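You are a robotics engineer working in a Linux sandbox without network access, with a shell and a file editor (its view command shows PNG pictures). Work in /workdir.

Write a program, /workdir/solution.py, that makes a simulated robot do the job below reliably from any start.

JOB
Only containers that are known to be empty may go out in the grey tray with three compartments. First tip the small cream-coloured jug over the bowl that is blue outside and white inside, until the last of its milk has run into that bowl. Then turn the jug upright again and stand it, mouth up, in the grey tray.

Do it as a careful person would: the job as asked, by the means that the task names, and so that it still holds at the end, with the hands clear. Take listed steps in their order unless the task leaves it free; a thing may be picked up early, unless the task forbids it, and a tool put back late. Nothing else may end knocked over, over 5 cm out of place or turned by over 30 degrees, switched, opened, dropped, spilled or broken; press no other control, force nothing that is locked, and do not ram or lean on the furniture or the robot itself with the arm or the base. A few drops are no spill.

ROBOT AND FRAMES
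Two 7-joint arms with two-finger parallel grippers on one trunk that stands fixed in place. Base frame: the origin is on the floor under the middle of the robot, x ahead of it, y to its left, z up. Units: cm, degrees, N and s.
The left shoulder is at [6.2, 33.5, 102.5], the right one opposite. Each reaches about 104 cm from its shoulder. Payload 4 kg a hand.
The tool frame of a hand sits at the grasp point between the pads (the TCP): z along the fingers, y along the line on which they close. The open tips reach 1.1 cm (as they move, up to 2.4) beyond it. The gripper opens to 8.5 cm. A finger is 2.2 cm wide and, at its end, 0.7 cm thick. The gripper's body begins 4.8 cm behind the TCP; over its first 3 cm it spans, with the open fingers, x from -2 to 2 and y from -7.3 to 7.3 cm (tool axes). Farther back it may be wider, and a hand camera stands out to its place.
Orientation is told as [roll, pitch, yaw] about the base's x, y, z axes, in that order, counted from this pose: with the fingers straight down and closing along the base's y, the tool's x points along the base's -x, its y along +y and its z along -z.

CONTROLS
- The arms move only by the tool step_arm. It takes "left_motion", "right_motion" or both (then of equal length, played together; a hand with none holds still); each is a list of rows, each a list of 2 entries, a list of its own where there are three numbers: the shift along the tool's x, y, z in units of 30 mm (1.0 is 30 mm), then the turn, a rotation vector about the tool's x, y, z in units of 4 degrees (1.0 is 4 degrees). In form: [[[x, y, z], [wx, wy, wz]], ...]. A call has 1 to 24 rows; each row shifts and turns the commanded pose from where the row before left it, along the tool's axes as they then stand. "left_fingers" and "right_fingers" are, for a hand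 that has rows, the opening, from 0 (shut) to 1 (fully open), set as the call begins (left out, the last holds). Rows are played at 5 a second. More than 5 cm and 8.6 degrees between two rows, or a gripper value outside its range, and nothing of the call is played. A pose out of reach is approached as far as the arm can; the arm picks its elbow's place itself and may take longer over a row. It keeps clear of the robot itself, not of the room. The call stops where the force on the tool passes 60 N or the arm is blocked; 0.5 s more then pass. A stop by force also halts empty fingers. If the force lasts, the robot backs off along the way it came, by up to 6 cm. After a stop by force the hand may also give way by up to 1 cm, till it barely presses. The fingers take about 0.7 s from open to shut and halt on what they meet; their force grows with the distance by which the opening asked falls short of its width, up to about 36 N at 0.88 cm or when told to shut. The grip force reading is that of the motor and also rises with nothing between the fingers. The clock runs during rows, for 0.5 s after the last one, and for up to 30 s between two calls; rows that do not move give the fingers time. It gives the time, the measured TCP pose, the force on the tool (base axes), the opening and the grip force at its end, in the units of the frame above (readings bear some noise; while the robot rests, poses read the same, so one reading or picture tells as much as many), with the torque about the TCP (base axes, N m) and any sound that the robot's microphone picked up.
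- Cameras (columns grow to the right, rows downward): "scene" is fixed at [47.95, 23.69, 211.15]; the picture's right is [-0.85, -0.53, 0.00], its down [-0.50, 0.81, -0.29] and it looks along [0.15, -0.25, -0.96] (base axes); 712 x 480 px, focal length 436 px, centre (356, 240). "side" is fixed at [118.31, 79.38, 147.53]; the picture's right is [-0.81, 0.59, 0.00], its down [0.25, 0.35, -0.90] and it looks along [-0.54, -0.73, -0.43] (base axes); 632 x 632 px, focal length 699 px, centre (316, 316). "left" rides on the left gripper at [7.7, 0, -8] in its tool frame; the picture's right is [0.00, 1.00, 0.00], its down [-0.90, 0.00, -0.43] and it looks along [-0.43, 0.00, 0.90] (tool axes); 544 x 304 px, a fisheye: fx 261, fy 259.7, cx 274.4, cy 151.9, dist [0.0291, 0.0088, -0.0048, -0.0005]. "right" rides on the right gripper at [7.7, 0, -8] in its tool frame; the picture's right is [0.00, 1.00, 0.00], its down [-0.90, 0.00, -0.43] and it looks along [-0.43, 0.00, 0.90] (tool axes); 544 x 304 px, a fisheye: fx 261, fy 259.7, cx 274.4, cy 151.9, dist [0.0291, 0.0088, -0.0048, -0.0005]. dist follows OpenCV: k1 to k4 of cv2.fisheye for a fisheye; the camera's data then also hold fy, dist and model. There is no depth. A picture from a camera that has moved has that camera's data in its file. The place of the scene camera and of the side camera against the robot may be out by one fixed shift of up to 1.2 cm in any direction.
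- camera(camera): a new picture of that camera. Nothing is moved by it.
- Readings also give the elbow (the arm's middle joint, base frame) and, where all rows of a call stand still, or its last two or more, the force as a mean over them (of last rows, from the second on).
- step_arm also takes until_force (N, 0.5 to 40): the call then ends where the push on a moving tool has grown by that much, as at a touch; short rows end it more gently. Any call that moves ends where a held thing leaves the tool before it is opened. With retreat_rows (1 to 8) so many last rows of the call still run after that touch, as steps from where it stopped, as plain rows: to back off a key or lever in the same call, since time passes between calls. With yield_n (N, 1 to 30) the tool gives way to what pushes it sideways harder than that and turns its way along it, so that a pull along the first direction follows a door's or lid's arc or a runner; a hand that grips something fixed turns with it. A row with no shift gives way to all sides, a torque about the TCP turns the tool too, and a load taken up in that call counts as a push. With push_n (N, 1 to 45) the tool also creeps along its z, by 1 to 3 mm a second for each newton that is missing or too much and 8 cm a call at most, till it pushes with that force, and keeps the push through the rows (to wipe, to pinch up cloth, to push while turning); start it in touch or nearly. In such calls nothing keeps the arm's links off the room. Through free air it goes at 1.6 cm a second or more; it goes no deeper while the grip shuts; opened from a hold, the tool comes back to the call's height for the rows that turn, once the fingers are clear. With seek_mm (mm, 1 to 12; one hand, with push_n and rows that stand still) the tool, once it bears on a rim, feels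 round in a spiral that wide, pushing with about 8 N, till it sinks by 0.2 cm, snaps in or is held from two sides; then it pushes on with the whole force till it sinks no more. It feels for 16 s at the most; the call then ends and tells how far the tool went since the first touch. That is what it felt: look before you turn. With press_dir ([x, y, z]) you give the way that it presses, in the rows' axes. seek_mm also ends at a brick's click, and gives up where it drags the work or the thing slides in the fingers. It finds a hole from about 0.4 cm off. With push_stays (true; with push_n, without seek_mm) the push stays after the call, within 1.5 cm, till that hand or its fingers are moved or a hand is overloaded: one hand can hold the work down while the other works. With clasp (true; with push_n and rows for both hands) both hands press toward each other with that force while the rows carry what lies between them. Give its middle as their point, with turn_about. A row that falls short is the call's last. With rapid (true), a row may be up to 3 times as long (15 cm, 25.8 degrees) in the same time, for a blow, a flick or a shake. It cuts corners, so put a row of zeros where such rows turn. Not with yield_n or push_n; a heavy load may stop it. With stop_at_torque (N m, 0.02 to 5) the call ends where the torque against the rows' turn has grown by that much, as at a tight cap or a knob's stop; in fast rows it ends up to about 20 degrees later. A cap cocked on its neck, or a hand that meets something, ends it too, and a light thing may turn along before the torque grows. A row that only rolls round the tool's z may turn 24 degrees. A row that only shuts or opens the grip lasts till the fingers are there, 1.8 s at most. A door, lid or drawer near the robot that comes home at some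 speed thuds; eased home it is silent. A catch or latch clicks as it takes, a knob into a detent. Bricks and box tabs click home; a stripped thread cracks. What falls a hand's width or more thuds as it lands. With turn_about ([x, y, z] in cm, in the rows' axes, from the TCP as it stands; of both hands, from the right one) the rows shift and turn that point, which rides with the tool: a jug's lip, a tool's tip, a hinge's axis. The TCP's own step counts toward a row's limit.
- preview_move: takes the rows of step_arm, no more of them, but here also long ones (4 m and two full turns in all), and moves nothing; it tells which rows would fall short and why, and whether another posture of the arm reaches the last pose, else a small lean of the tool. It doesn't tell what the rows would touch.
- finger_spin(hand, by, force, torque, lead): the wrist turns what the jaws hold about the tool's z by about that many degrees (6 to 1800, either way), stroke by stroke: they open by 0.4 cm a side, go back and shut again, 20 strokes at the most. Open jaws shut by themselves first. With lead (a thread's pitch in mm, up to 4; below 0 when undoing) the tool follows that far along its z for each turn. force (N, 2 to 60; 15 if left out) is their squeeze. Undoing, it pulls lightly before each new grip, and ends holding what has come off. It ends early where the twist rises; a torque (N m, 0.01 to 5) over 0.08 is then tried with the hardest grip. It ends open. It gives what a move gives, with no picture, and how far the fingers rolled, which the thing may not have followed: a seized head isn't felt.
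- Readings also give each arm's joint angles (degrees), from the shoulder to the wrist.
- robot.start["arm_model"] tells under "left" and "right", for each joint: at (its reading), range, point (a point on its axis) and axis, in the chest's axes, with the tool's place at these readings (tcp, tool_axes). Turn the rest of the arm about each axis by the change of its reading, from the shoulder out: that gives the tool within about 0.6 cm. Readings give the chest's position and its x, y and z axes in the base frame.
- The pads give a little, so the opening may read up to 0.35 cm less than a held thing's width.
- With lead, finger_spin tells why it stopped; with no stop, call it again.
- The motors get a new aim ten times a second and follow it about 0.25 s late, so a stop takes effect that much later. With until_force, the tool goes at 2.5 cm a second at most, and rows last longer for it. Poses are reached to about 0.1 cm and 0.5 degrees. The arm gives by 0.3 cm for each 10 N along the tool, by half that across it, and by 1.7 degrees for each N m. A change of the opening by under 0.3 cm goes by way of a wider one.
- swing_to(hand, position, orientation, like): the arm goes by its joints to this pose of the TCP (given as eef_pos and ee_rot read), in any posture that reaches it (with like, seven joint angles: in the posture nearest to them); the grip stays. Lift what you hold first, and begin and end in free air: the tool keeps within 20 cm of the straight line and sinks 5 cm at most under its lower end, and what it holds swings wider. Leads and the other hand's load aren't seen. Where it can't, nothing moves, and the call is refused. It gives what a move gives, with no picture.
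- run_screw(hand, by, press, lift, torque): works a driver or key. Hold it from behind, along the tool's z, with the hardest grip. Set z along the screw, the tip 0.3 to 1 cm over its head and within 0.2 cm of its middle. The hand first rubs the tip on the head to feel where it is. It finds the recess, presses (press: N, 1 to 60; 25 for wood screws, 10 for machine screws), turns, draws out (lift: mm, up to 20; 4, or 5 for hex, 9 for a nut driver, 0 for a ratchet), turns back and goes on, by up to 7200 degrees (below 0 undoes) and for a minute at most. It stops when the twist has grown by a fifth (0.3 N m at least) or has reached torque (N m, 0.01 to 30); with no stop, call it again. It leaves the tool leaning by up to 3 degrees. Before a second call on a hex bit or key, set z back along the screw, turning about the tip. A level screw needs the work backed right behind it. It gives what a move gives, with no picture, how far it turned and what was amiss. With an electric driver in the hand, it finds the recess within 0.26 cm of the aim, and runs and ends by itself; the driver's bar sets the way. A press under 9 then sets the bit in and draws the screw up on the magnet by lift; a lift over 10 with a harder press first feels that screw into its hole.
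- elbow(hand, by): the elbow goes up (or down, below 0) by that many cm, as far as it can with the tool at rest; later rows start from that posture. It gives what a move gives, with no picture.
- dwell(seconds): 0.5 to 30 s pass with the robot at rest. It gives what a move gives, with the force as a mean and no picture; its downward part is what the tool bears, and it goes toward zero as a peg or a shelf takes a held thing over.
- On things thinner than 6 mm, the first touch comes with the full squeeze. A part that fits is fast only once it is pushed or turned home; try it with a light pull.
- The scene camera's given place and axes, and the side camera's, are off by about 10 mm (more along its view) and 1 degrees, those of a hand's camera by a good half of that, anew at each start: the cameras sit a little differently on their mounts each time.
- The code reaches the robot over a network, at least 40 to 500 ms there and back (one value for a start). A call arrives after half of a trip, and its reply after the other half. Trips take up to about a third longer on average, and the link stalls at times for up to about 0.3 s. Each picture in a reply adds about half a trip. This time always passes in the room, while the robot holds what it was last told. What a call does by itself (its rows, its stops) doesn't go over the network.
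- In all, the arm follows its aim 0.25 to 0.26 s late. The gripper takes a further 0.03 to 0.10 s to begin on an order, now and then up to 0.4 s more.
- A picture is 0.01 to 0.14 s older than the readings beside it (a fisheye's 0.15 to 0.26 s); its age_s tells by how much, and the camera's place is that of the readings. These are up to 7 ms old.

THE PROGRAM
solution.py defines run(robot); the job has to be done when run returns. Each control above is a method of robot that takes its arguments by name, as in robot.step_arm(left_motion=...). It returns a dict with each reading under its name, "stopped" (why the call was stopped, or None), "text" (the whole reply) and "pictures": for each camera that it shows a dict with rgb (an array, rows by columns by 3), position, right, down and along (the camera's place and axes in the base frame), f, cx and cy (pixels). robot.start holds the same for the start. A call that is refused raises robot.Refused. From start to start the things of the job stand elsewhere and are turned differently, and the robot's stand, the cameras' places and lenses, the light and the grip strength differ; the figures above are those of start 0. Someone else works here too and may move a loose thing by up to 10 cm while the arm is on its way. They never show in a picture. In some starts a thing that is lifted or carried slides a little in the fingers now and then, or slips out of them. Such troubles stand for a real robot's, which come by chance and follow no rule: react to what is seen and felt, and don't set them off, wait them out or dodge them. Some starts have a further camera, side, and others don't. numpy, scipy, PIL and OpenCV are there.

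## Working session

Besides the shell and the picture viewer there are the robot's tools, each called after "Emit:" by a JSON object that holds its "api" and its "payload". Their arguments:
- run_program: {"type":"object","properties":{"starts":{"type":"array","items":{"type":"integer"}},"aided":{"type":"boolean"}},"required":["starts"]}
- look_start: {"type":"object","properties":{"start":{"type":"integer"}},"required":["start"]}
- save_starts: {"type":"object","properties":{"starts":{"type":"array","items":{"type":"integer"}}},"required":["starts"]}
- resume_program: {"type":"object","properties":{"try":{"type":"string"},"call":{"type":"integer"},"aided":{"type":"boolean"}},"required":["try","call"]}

Start 0 reads:
time_s: 0.0
left_eef_pos: [34.22, 15.59, 122.88]
left_ee_rot: [0.0, 0.0, 0.0]
left_contact_force: [0.3, -0.5, -0.8]
left_wrist_torque: [-0.01, 0.0, -0.01]
left_gripper_width: 8.51
left_grip_force: 0.1
left_joint angles: [26.1, 4.5, -6.0, 68.1, 0.5, 107.4, 148.0]
left_elbow: [9.15, 32.27, 144.3]
right_eef_pos: [33.46, -17.23, 122.91]
right_ee_rot: [0.0, 0.0, 0.0]
right_contact_force: [-0.6, -0.8, 0.6]
right_wrist_torque: [0.01, -0.01, 0.02]
right_gripper_width: 8.55
right_grip_force: 0.0
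right_joint angles: [29.5, 2.2, -0.1, 70.5, 0.0, 107.3, 150.3]
right_elbow: [7.81, -32.83, 144.49]
chest position: [0.01, 0.0, 102.48]
chest axes: [[1.0, -0.0002, 0.0], [0.0002, 1.0, 0.0], [0.0, 0.0, 1.0]]
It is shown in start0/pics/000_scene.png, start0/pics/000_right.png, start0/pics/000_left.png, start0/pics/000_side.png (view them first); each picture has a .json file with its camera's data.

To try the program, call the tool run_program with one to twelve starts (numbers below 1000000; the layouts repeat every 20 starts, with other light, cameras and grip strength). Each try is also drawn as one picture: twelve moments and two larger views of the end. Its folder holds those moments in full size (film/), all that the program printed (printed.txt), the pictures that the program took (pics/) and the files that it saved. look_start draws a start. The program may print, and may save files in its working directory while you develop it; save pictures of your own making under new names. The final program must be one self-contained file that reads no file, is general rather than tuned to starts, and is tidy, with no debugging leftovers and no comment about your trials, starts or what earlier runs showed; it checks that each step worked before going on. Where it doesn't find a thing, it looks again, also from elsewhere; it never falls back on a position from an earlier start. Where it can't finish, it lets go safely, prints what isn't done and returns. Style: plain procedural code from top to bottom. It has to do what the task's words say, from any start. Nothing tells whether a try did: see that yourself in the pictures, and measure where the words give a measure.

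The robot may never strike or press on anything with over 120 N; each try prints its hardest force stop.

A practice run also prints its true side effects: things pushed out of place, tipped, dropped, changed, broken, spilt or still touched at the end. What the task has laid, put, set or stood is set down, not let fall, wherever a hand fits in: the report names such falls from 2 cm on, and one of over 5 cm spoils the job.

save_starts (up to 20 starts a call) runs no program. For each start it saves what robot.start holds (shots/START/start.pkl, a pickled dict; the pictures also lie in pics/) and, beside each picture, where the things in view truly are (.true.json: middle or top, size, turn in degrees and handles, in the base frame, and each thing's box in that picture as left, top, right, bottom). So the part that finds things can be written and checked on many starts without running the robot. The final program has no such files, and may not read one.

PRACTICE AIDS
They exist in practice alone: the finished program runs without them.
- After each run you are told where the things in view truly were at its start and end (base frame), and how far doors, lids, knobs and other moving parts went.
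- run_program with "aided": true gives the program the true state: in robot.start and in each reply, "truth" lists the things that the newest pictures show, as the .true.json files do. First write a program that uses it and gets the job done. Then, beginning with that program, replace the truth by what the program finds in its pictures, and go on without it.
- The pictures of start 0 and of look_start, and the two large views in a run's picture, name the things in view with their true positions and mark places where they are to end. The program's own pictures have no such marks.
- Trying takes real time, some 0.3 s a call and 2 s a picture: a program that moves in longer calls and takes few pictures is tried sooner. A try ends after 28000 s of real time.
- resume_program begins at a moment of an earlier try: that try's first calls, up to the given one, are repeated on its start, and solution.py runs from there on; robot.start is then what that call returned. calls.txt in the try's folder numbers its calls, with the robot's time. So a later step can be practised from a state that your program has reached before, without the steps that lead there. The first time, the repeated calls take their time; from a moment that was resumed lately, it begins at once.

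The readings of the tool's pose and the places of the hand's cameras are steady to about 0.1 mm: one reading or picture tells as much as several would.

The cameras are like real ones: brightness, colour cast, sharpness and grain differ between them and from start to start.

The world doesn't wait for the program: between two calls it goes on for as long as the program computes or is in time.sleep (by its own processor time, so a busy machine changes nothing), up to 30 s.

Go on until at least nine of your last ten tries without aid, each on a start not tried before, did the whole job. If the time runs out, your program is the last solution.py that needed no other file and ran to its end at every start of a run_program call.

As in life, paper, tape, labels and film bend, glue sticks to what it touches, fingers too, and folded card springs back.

```bash
cd /workdir; ls -laR . | head -50; cat start0/pics/*.json; nproc; free -g; python3 -c "import numpy, scipy, cv2, PIL; print(numpy.__version__, scipy.__version__, cv2.__version__, PIL.__version__)"; python3 --version
```

```text
.:
total 16
drwxr-xr-x  4 agent agent 4096 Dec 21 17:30 .
drwxr-xr-x 22 root  root  4096 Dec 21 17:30 ..
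drwxr-xr-x  2 agent agent 4096 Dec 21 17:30 pics
drwxr-xr-x  3 agent agent 4096 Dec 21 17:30 start0

./pics:
total 8
drwxr-xr-x 2 agent agent 4096 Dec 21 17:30 .
drwxr-xr-x 4 agent agent 4096 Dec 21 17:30 ..

./start0:
total 12
drwxr-xr-x 3 agent agent 4096 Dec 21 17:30 .
drwxr-xr-x 4 agent agent 4096 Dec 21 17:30 ..
drwxr-xr-x 2 agent agent 4096 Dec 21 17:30 pics

./start0/pics:
total 1700
drwxr-xr-x 2 agent agent   4096 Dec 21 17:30 .
drwxr-xr-x 3 agent agent   4096 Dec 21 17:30 ..
-rw-r--r-- 1 agent agent    271 Jan  1  1970 000_left.json
-rw-r--r-- 1 agent agent 255326 Jan  1  1970 000_left.png
-rw-r--r-- 1 agent agent    270 Jan  1  1970 000_right.json
-rw-r--r-- 1 agent agent 242736 Jan  1  1970 000_right.png
-rw-r--r-- 1 agent agent    194 Jan  1  1970 000_scene.json
-rw-r--r-- 1 agent agent 653687 Jan  1  1970 000_scene.png
-rw-r--r-- 1 agent agent    196 Jan  1  1970 000_side.json
-rw-r--r-- 1 agent agent 555705 Jan  1  1970 000_side.png
{"position": [26.55, 15.64, 130.88], "right": [-0.0012, 1.0, -0.0002], "down": [0.9027, 0.0012, 0.4301], "along": [0.4301, 0.0003, -0.9027], "f": 261.0, "cx": 274.4, "cy": 151.9, "fy": 259.7, "dist": [0.0291, 0.0088, -0.0048, -0.0005], "model": "fisheye", "age_s": 0.235}{"position": [25.73, -17.21, 130.93], "right": [-0.0004, 1.0, -0.0001], "down": [0.9028, 0.0005, 0.4301], "along": [0.4301, -0.0, -0.9028], "f": 261.0, "cx": 274.4, "cy": 151.9, "fy": 259.7, "dist": [0.0291, 0.0088, -0.0048, -0.0005], "model": "fisheye", "age_s": 0.181}{"position": [47.95, 23.69, 211.15], "right": [-0.8511, -0.525, 0.0], "down": [-0.5019, 0.8137, -0.2934], "along": [0.154, -0.2497, -0.956], "f": 435.8, "cx": 356.0, "cy": 240.0, "age_s": 0.106}{"position": [118.31, 79.38, 147.53], "right": [-0.8052, 0.593, 0.0], "down": [0.2542, 0.3452, -0.9035],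 "along": [-0.5357, -0.7275, -0.4287], "f": 699.3, "cx": 316.0, "cy": 316.0, "age_s": 0.108}2
               total        used        free      shared  buff/cache   available
Mem:               3           0           3           0           0           3
Swap:              0           0           0
2.3.5 1.16.1 4.12.0 12.3.0
Python 3.13.15
```

View /workdir/start0/pics/000_scene.png

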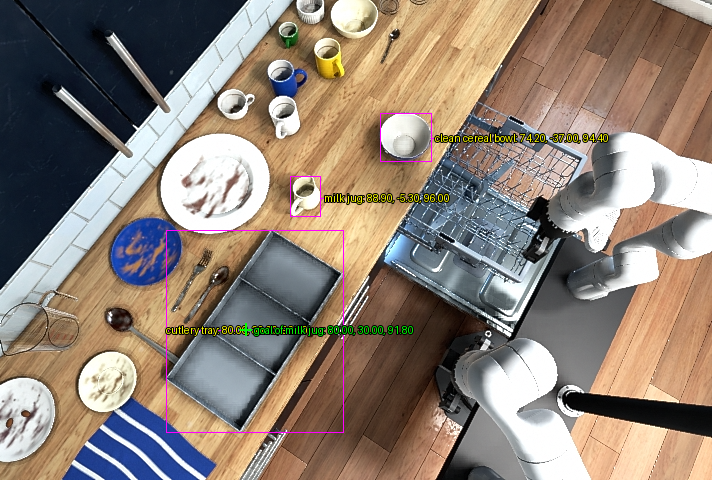

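View /workdir/start0/pics/000_side.png

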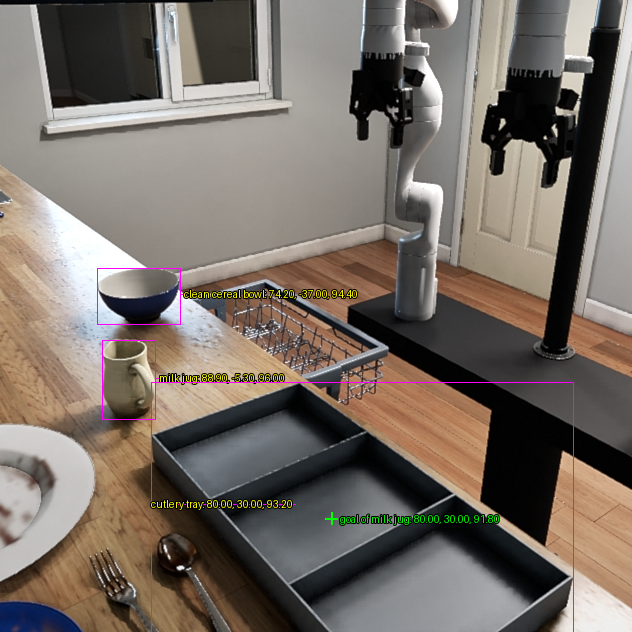

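View /workdir/start0/pics/000_left.png

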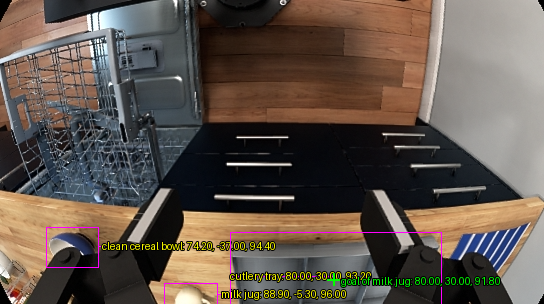

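View /workdir/start0/pics/000_right.png

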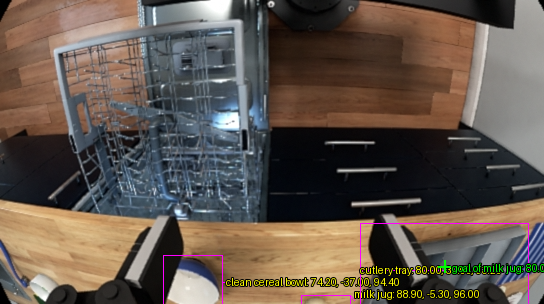

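Emit:
{"api": "save_starts", "payload": {"starts": [0,1,2,3,4,5,6,7,8,9,10,11,12,13,14,15,16,17,18,19]}}

```text
shots/0: start.pkl, pics/000_scene.true.json, pics/000_right.true.json, pics/000_left.true.json, pics/000_side.true.json
shots/1: start.pkl, pics/000_scene.true.json, pics/000_right.true.json, pics/000_left.true.json, pics/000_side.true.json
shots/2: start.pkl, pics/000_scene.true.json, pics/000_right.true.json, pics/000_left.true.json, pics/000_side.true.json
shots/3: start.pkl, pics/000_scene.true.json, pics/000_right.true.json, pics/000_left.true.json, pics/000_side.true.json
shots/4: start.pkl, pics/000_scene.true.json, pics/000_right.true.json, pics/000_left.true.json, pics/000_side.true.json
shots/5: start.pkl, pics/000_scene.true.json, pics/000_right.true.json, pics/000_left.true.json, pics/000_side.true.json
shots/6: start.pkl, pics/000_scene.true.json, pics/000_right.true.json, pics/000_left.true.json, pics/000_side.true.json
shots/7: start.pkl, pics/000_scene.true.json, pics/000_right.true.json, pics/000_left.true.json, pics/000_side.true.json
shots/8: start.pkl, pics/000_scene.true.json, pics/000_right.true.json, pics/000_left.true.json, pics/000_side.true.json
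shots/9: start.pkl, pics/000_scene.true.json, pics/000_right.true.json, pics/000_left.true.json, pics/000_side.true.json
shots/10: start.pkl, pics/000_scene.true.json, pics/000_right.true.json, pics/000_left.true.json, pics/000_side.true.json
shots/11: start.pkl, pics/000_scene.true.json, pics/000_right.true.json, pics/000_left.true.json, pics/000_side.true.json
shots/12: start.pkl, pics/000_scene.true.json, pics/000_right.true.json, pics/000_left.true.json, pics/000_side.true.json
shots/13: start.pkl, pics/000_scene.true.json, pics/000_right.true.json, pics/000_left.true.json, pics/000_side.true.json
shots/14: start.pkl, pics/000_scene.true.json, pics/000_right.true.json, pics/000_left.true.json, pics/000_side.true.json
shots/15: start.pkl, pics/000_scene.true.json, pics/000_right.true.json, pics/000_left.true.json, pics/000_side.true.json
shots/16: start.pkl, pics/000_scene.true.json, pics/000_right.true.json, pics/000_left.true.json, pics/000_side.true.json
shots/17: start.pkl, pics/000_scene.true.json, pics/000_right.true.json, pics/000_left.true.json, pics/000_side.true.json
shots/18: start.pkl, pics/000_scene.true.json, pics/000_right.true.json, pics/000_left.true.json, pics/000_side.true.json
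shots/19: start.pkl, pics/000_scene.true.json, pics/000_right.true.json, pics/000_left.true.json, pics/000_side.true.json
```

```bash
cd /workdir; ls -R shots/0 shots/1; cat shots/0/pics/000_scene.true.json; echo; python3 -c "
import pickle
d=pickle.load(open('shots/0/start.pkl','rb'))
for k,v in d.items():
    if k=='pictures':
        for c,p in v.items(): print(c,{a:(b if a!='rgb' else b.shape) for a,b in p.items()})
    else: print(k,repr(v))
"
```

```text
shots/0:
pics
start.pkl

shots/0/pics:
000_left.json
000_left.png
000_left.true.json
000_right.json
000_right.png
000_right.true.json
000_scene.json
000_scene.png
000_scene.true.json
000_side.json
000_side.png
000_side.true.json

shots/1:
pics
start.pkl

shots/1/pics:
000_left.json
000_left.png
000_left.true.json
000_right.json
000_right.png
000_right.true.json
000_scene.json
000_scene.png
000_scene.true.json
000_side.json
000_side.png
000_side.true.json
{"time_s": 0.0, "things": [{"name": "milk jug", "centre": [88.9, -5.3, 96.0], "size": [11.5, 7.5, 10.0], "yaw": 93.0, "tilt": 0, "foot_top_z": [91.0, 101.0], "handles": [[88.7, 0.0, 97.4]], "box": [290, 176, 320, 216]}, {"name": "clean cereal bowl", "centre": [74.2, -37.0, 94.4], "size": [15.0, 14.8, 6.8], "yaw": -28.0, "tilt": 0, "foot_top_z": [91.0, 97.8], "box": [380, 113, 431, 161]}, {"name": "cutlery tray", "centre": [80.0, 30.0, 93.2], "size": [47.0, 23.6, 4.0], "yaw": -90.0, "tilt": 1, "foot_top_z": [91.0, 95.3], "box": [166, 230, 343, 432]}]}
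stopped None
text 'time_s: 0.0\nleft_eef_pos: [34.22, 15.59, 122.88]\nleft_ee_rot: [0.0, 0.0, 0.0]\nleft_contact_force: [0.3, -0.5, -0.8]\nleft_wrist_torque: [-0.01, 0.0, -0.01]\nleft_gripper_width: 8.51\nleft_grip_force: 0.1\nleft_joint angles: [26.1, 4.5, -6.0, 68.1, 0.5, 107.4, 148.0]\nleft_elbow: [9.15, 32.27, 144.3]\nright_eef_pos: [33.46, -17.23, 122.91]\nright_ee_rot: [0.0, 0.0, 0.0]\nright_contact_force: [-0.6, -0.8, 0.6]\nright_wrist_torque: [0.01, -0.01, 0.02]\nright_gripper_width: 8.55\nright_grip_force: 0.0\nright_joint angles: [29.5, 2.2, -0.1, 70.5, 0.0, 107.3, 150.3]\nright_elbow: [7.81, -32.83, 144.49]\nchest position: [0.01, 0.0, 102.48]\nchest axes: [[1.0, -0.0002, 0.0], [0.0002, 1.0, 0.0], [0.0, 0.0, 1.0]]'
time_s 0.0
left_eef_pos [34.22, 15.59, 122.88]
left_ee_rot [0.0, 0.0, 0.0]
left_contact_force [0.3, -0.5, -0.8]
left_wrist_torque [-0.01, 0.0, -0.01]
left_gripper_width 8.51
left_grip_force 0.1
left_joint angles [26.1, 4.5, -6.0, 68.1, 0.5, 107.4, 148.0]
left_elbow [9.15, 32.27, 144.3]
right_eef_pos [33.46, -17.23, 122.91]
right_ee_rot [0.0, 0.0, 0.0]
right_contact_force [-0.6, -0.8, 0.6]
right_wrist_torque [0.01, -0.01, 0.02]
right_gripper_width 8.55
right_grip_force 0.0
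right_joint angles [29.5, 2.2, -0.1, 70.5, 0.0, 107.3, 150.3]
right_elbow [7.81, -32.83, 144.49]
chest position [0.01, 0.0, 102.48]
chest axes [[1.0, -0.0002, 0.0], [0.0002, 1.0, 0.0], [0.0, 0.0, 1.0]]
scene {'position': array([ 47.95,  23.69, 211.15]), 'right': array([-0.8511, -0.525 ,  0.    ]), 'down': array([-0.5019,  0.8137, -0.2934]), 'along': array([ 0.154 , -0.2497, -0.956 ]), 'f': 435.8, 'cx': 356.0, 'cy': 240.0, 'age_s': 0.106, 'rgb': (480, 712, 3)}
right {'position': array([ 25.73, -17.21, 130.93]), 'right': array([-4.e-04,  1.e+00, -1.e-04]), 'down': array([9.028e-01, 5.000e-04, 4.301e-01]), 'along': array([ 0.4301, -0.    , -0.9028]), 'f': 261.0, 'cx': 274.4, 'cy': 151.9, 'fy': 259.7, 'dist': array([ 0.0291,  0.0088, -0.0048, -0.0005]), 'model': 'fisheye', 'age_s': 0.181, 'rgb': (304, 544, 3)}
left {'position': array([ 26.55,  15.64, 130.88]), 'right': array([-1.2e-03,  1.0e+00, -2.0e-04]), 'down': array([0.9027, 0.0012, 0.4301]), 'along': array([ 4.301e-01,  3.000e-04, -9.027e-01]), 'f': 261.0, 'cx': 274.4, 'cy': 151.9, 'fy': 259.7, 'dist': array([ 0.0291,  0.0088, -0.0048, -0.0005]), 'model': 'fisheye', 'age_s': 0.235, 'rgb': (304, 544, 3)}
side {'position': array([118.31,  79.38, 147.53]), 'right': array([-0.8052,  0.593 ,  0.    ]), 'down': array([ 0.2542,  0.3452, -0.9035]), 'along': array([-0.5357, -0.7275, -0.4287]), 'f': 699.3, 'cx': 316.0, 'cy': 316.0, 'age_s': 0.108, 'rgb': (632, 632, 3)}
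arm_model {'left': {'at': [26.13, 4.48, -6.01, 68.15, 0.48, 107.39, 148.01], 'range': [[-175.0, 175.0], [-126.0, 126.0], [-175.0, 175.0], [2.0, 145.0], [-175.0, 175.0], [-117.0, 117.0], [-175.0, 175.0]], 'point': [[6.0, 33.0, -12.84], [6.24, 33.48, 0.0], [7.99, 33.33, 20.97], [9.13, 32.07, 41.95], [25.67, 20.99, 48.19], [34.23, 15.62, 51.35], [34.22, 15.61, 34.61]], 'axis': [[0.0, 0.0, -1.0], [0.4405, 0.8978, 0.0], [0.0702, -0.0344, 0.9969], [0.5317, 0.8469, -0.0082], [0.8095, -0.5054, 0.2989], [0.5296, 0.8482, -0.0002], [-0.0001, -0.0001, -1.0]], 'slides': [False, False, False, False, False, False, False], 'tcp': [34.22, 15.6, 20.4], 'tool_axes': [[-1.0, -0.0002, 0.0001], [-0.0002, 1.0, -0.0001], [-0.0001, -0.0001, -1.0]]}, 'right': {'at': [29.54, 2.21, -0.1, 70.53, 0.0, 107.26, 150.35], 'range': [[-175.0, 175.0], [-126.0, 126.0], [-175.0, 175.0], [2.0, 145.0], [-175.0, 175.0], [-117.0, 117.0], [-175.0, 175.0]], 'point': [[6.0, -33.0, -12.84], [6.27, -33.47, 0.0], [7.29, -33.62, 21.02], [7.68, -32.67, 42.04], [24.66, -22.27, 48.23], [33.45, -17.25, 51.37], [33.44, -17.24, 34.63]], 'axis': [[0.0, 0.0, 1.0], [-0.493, 0.87, 0.0], [-0.0336, -0.019, -0.9993], [-0.4945, 0.8692, 0.0001], [-0.83, -0.4723, -0.2967], [-0.4945, 0.8692, 0.0], [0.0, -0.0001, 1.0]], 'slides': [False, False, False, False, False, False, False], 'tcp': [33.44, -17.23, 20.42], 'tool_axes': [[-1.0, 0.0003, 0.0], [0.0003, 1.0, 0.0001], [0.0, 0.0001, -1.0]]}}
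```

```bash
cd /workdir; python3 -c "
import pickle,json,glob
for s in range(20):
    d=pickle.load(open(f'shots/{s}/start.pkl','rb'))
    T={}
    for f in glob.glob(f'shots/{s}/pics/*.true.json'):
        for t in json.load(open(f))['things']: T[t['name']]=t
    print(s,list(d['pictures']),d['left_eef_pos'],d['right_eef_pos'],d['chest position'], d['pictures']['scene']['position'], d['pictures']['scene']['f'],d['pictures']['scene']['rgb'].shape)
    for n,t in T.items(): print('    ',n,t['centre'],t['size'],t['yaw'],t['tilt'],t['foot_top_z'],t.get('handles'))
"
python3 -c "
from PIL import Image, ImageDraw
for k in range(4):
    W=Image.new('RGB',(712*2,480*3))
    for i in range(6):
        s=k*6+i
        if s>19: break
        im=Image.open(f'/workdir/shots/{s}/pics/000_scene.png').convert('RGB'); ImageDraw.Draw(im).text((5,5),str(s),fill='red')
        W.paste(im,((i%2)*712,(i//2)*480))
    W.save(f'/tmp/m{k}.png')
"
```

```text
0 ['scene', 'right', 'left', 'side'] [34.22, 15.59, 122.88] [33.46, -17.23, 122.91] [0.01, 0.0, 102.48] [ 47.95  23.69 211.15] 435.8 (480, 712, 3)
     milk jug [88.9, -5.3, 96.0] [11.5, 7.5, 10.0] 93.0 0 [91.0, 101.0] [[88.7, 0.0, 97.4]]
     clean cereal bowl [74.2, -37.0, 94.4] [15.0, 14.8, 6.8] -28.0 0 [91.0, 97.8] None
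     cutlery tray [80.0, 30.0, 93.2] [47.0, 23.6, 4.0] -90.0 1 [91.0, 95.3] None
1 ['scene', 'right', 'left', 'side'] [36.24, 10.14, 122.91] [34.79, -14.33, 122.91] [-0.0, 0.0, 102.48] [ 82.92  27.81 205.97] 458.6 (480, 712, 3)
     milk jug [84.9, -8.5, 96.0] [11.5, 7.5, 10.0] -71.0 0 [91.0, 101.0] [[86.6, -13.6, 97.4]]
     clean cereal bowl [78.7, -28.2, 94.4] [15.0, 14.8, 6.8] -52.0 0 [91.0, 97.8] None
     cutlery tray [80.0, 25.0, 93.2] [47.0, 23.6, 4.0] -90.0 1 [91.0, 95.3] None
2 ['scene', 'right', 'left', 'side'] [34.78, 14.4, 122.91] [33.79, -16.52, 122.91] [0.0, 0.02, 102.49] [8.1280e+01 2.0000e-02 2.0593e+02] 608.5 (480, 712, 3)
     milk jug [93.4, -9.6, 96.0] [11.5, 7.5, 10.0] -87.0 0 [91.0, 101.0] [[93.7, -15.0, 97.4]]
     clean cereal bowl [91.7, -27.9, 94.4] [15.0, 14.8, 6.8] -92.0 0 [91.0, 97.8] None
     cutlery tray [73.4, 7.6, 93.0] [47.0, 23.6, 4.0] 91.0 0 [91.0, 95.0] None
3 ['scene', 'right', 'left', 'side'] [35.9, 11.26, 122.9] [33.19, -17.65, 122.89] [-0.0, 0.0, 102.48] [ 79.8   -2.86 213.12] 659.4 (480, 712, 3)
     milk jug [89.0, -13.0, 96.0] [11.5, 7.5, 10.0] -94.0 0 [91.0, 101.0] [[88.6, -18.3, 97.4]]
     clean cereal bowl [85.6, -35.5, 94.4] [15.0, 14.8, 6.8] -63.0 0 [91.0, 97.8] None
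     cutlery tray [80.0, 20.0, 93.2] [47.0, 23.6, 4.0] -90.0 1 [91.0, 95.3] None
4 ['scene', 'right', 'left', 'side'] [36.08, 10.63, 122.91] [32.86, -18.3, 122.9] [-0.01, 0.01, 102.47] [ 82.11  28.67 206.94] 417.9 (480, 712, 3)
     milk jug [89.0, -4.1, 96.0] [11.5, 7.5, 10.0] -38.0 0 [91.0, 101.0] [[93.2, -7.4, 97.4]]
     clean cereal bowl [72.4, -31.6, 94.4] [15.0, 14.8, 6.8] -138.0 0 [91.0, 97.8] None
     cutlery tray [80.0, 30.0, 93.2] [47.0, 23.6, 4.0] -90.0 1 [91.0, 95.3] None
5 ['scene', 'right', 'left', 'side'] [36.32, 9.78, 125.5] [34.3, -15.43, 122.92] [-0.02, 0.01, 102.48] [ 72.09 -27.8  211.84] 447.0 (480, 712, 3)
     milk jug [78.2, -11.8, 96.0] [11.5, 7.5, 10.0] -128.0 0 [91.0, 101.0] [[74.9, -16.0, 97.4]]
     clean cereal bowl [76.1, -42.0, 94.4] [15.0, 14.8, 6.8] -50.0 0 [91.0, 97.8] None
     cutlery tray [81.1, 25.8, 93.0] [47.0, 23.6, 4.0] 92.0 0 [91.0, 95.0] None
6 ['scene', 'right', 'left', 'side'] [35.55, 12.35, 122.91] [34.42, -15.17, 125.72] [0.01, -0.0, 102.48] [ 89.19 -22.82 208.78] 479.8 (480, 712, 3)
     milk jug [67.7, -7.9, 96.0] [11.5, 7.5, 10.0] 96.0 0 [91.0, 101.0] [[67.2, -2.6, 97.4]]
     clean cereal bowl [78.4, -35.9, 94.4] [15.0, 14.8, 6.8] -55.0 0 [91.0, 97.8] None
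     cutlery tray [76.2, 28.5, 93.0] [47.0, 23.6, 4.0] 88.0 0 [91.0, 95.0] None
7 ['scene', 'right', 'left', 'side'] [36.23, 10.15, 122.89] [33.61, -16.9, 122.91] [0.0, -0.01, 102.48] [ 84.08   8.1  215.43] 498.0 (480, 712, 3)
     milk jug [93.4, -14.3, 96.0] [11.5, 7.5, 10.0] -87.0 0 [91.0, 101.0] [[93.7, -19.7, 97.4]]
     clean cereal bowl [86.5, -43.9, 94.4] [15.0, 14.8, 6.8] -49.0 0 [91.0, 97.8] None
     cutlery tray [80.0, 20.0, 93.2] [47.0, 23.6, 4.0] -90.0 1 [91.0, 95.3] None
8 ['scene', 'right', 'left', 'side'] [36.49, 9.17, 122.89] [33.8, -16.46, 122.91] [0.01, 0.01, 102.48] [ 67.38 -10.55 217.81] 594.5 (480, 712, 3)
     milk jug [88.5, -21.1, 96.0] [11.5, 7.5, 10.0] -63.0 0 [91.0, 101.0] [[90.9, -25.9, 97.4]]
     clean cereal bowl [83.6, -40.6, 94.4] [15.0, 14.8, 6.8] -103.0 0 [91.0, 97.8] None
     cutlery tray [80.0, 30.0, 93.2] [47.0, 23.6, 4.0] -90.0 1 [91.0, 95.3] None
9 ['scene', 'right', 'left', 'side'] [36.0, 10.86, 122.9] [32.38, -19.13, 122.91] [0.0, 0.0, 102.5] [ 69.63  28.75 209.51] 420.5 (480, 712, 3)
     milk jug [74.0, -11.5, 96.0] [11.5, 7.5, 10.0] 87.0 0 [91.0, 101.0] [[74.3, -6.2, 97.4]]
     clean cereal bowl [78.6, -39.1, 94.4] [15.0, 14.8, 6.8] 84.0 0 [91.0, 97.8] None
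     cutlery tray [80.0, 25.0, 93.2] [47.0, 23.6, 4.0] -90.0 1 [91.0, 95.3] None
10 ['scene', 'right', 'left', 'side'] [35.15, 13.4, 122.9] [34.65, -14.63, 122.91] [-0.02, -0.02, 102.5] [ 77.03  -6.02 219.39] 387.4 (480, 712, 3)
     milk jug [78.1, -11.2, 96.0] [11.5, 7.5, 10.0] 149.0 0 [91.0, 101.0] [[73.5, -8.5, 97.4]]
     clean cereal bowl [92.9, -39.1, 94.4] [15.0, 14.8, 6.8] -83.0 0 [91.0, 97.8] None
     cutlery tray [85.0, 30.0, 93.2] [47.0, 23.6, 4.0] -90.0 1 [91.0, 95.3] None
11 ['scene', 'right', 'left', 'side'] [36.49, 9.17, 125.49] [31.18, -21.05, 122.88] [0.01, -0.0, 102.47] [ 83.33  13.24 207.12] 454.9 (480, 712, 3)
     milk jug [72.6, -11.0, 96.0] [11.5, 7.5, 10.0] -155.0 0 [91.0, 101.0] [[67.7, -13.2, 97.4]]
     clean cereal bowl [68.8, -40.0, 94.4] [15.0, 14.8, 6.8] -89.0 0 [91.0, 97.8] None
     cutlery tray [80.0, 25.0, 93.2] [47.0, 23.6, 4.0] -90.0 1 [91.0, 95.3] None
12 ['scene', 'right', 'left', 'side'] [35.51, 12.41, 122.89] [31.51, -20.57, 122.86] [-0.0, -0.01, 102.48] [ 81.88   1.57 214.07] 514.4 (480, 712, 3)
     milk jug [91.4, -11.4, 96.0] [11.5, 7.5, 10.0] -79.0 0 [91.0, 101.0] [[92.5, -16.6, 97.4]]
     clean cereal bowl [80.1, -46.7, 94.4] [15.0, 14.8, 6.8] 19.0 0 [91.0, 97.8] None
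     cutlery tray [80.0, 20.0, 93.2] [47.0, 23.6, 4.0] -90.0 1 [91.0, 95.3] None
13 ['scene', 'right', 'left', 'side'] [35.97, 11.02, 122.91] [34.11, -15.84, 122.9] [-0.01, 0.01, 102.48] [ 64.69  25.55 211.21] 385.0 (480, 712, 3)
     milk jug [86.8, -8.3, 96.0] [11.5, 7.5, 10.0] -34.0 0 [91.0, 101.0] [[91.3, -11.3, 97.4]]
     clean cereal bowl [79.8, -45.0, 94.4] [15.0, 14.8, 6.8] -178.0 0 [91.0, 97.8] None
     cutlery tray [85.0, 25.0, 93.2] [47.0, 23.6, 4.0] -90.0 1 [91.0, 95.3] None
14 ['scene', 'right', 'left', 'side'] [37.22, 5.46, 122.9] [28.46, -24.64, 125.66] [0.01, -0.01, 102.48] [ 67.89 -26.53 216.94] 436.2 (480, 712, 3)
     milk jug [74.8, -25.0, 96.0] [11.5, 7.5, 10.0] -108.0 0 [91.0, 101.0] [[73.1, -30.1, 97.4]]
     clean cereal bowl [76.3, -52.6, 94.4] [15.0, 14.8, 6.8] 112.0 0 [91.0, 97.8] None
     cutlery tray [80.0, 20.0, 93.2] [47.0, 23.6, 4.0] -90.0 1 [91.0, 95.3] None
15 ['scene', 'right', 'left', 'side'] [35.95, 11.06, 122.89] [31.68, -20.27, 126.17] [-0.02, -0.02, 102.49] [ 82.86 -37.86 209.64] 427.8 (480, 712, 3)
     milk jug [73.7, -9.2, 96.0] [11.5, 7.5, 10.0] -52.0 0 [91.0, 101.0] [[77.0, -13.4, 97.4]]
     clean cereal bowl [86.9, -38.4, 94.4] [15.0, 14.8, 6.8] 126.0 0 [91.0, 97.8] None
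     cutlery tray [85.0, 25.0, 93.2] [47.0, 23.6, 4.0] -90.0 1 [91.0, 95.3] None
16 ['scene', 'right', 'left', 'side'] [35.16, 13.36, 125.65] [33.19, -17.71, 124.92] [-0.0, 0.0, 102.48] [ 73.    -5.14 218.6 ] 519.0 (480, 712, 3)
     milk jug [81.1, -8.2, 96.0] [11.5, 7.5, 10.0] 147.0 0 [91.0, 101.0] [[76.6, -5.3, 97.4]]
     clean cereal bowl [81.0, -37.5, 94.4] [15.0, 14.8, 6.8] 122.0 0 [91.0, 97.8] None
     cutlery tray [78.7, 33.4, 93.0] [47.0, 23.6, 4.0] 96.0 0 [91.0, 95.0] None
17 ['scene', 'right', 'left', 'side'] [36.05, 10.75, 122.88] [32.12, -19.59, 122.9] [0.02, -0.01, 102.49] [ 63.05  30.73 206.76] 405.3 (480, 712, 3)
     milk jug [69.5, -9.5, 96.0] [11.5, 7.5, 10.0] -90.0 0 [91.0, 101.0] [[69.5, -14.9, 97.4]]
     clean cereal bowl [70.1, -29.6, 94.4] [15.0, 14.8, 6.8] 109.0 0 [91.0, 97.8] None
     cutlery tray [80.0, 30.0, 93.2] [47.0, 23.6, 4.0] -90.0 1 [91.0, 95.3] None
18 ['scene', 'right', 'left', 'side'] [36.94, 7.18, 122.89] [29.88, -22.89, 122.9] [0.01, -0.01, 102.48] [ 64.56  13.26 213.85] 392.0 (480, 712, 3)
     milk jug [78.0, -20.2, 96.0] [11.5, 7.5, 10.0] -11.0 0 [91.0, 101.0] [[83.2, -21.2, 97.4]]
     clean cereal bowl [70.8, -39.4, 94.4] [15.0, 14.8, 6.8] 106.0 0 [91.0, 97.8] None
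     cutlery tray [80.0, 30.0, 93.2] [47.0, 23.6, 4.0] -90.0 1 [91.0, 95.3] None
19 ['scene', 'right', 'left', 'side'] [35.78, 11.61, 126.01] [31.96, -19.84, 122.9] [0.01, -0.0, 102.47] [ 64.42 -14.97 213.61] 635.1 (480, 712, 3)
     milk jug [81.7, -12.4, 96.0] [11.5, 7.5, 10.0] 110.0 0 [91.0, 101.0] [[79.9, -7.4, 97.4]]
     clean cereal bowl [72.9, -47.3, 94.4] [15.0, 14.8, 6.8] -73.0 0 [91.0, 97.8] None
     cutlery tray [80.0, 20.0, 93.2] [47.0, 23.6, 4.0] -90.0 1 [91.0, 95.3] None
```

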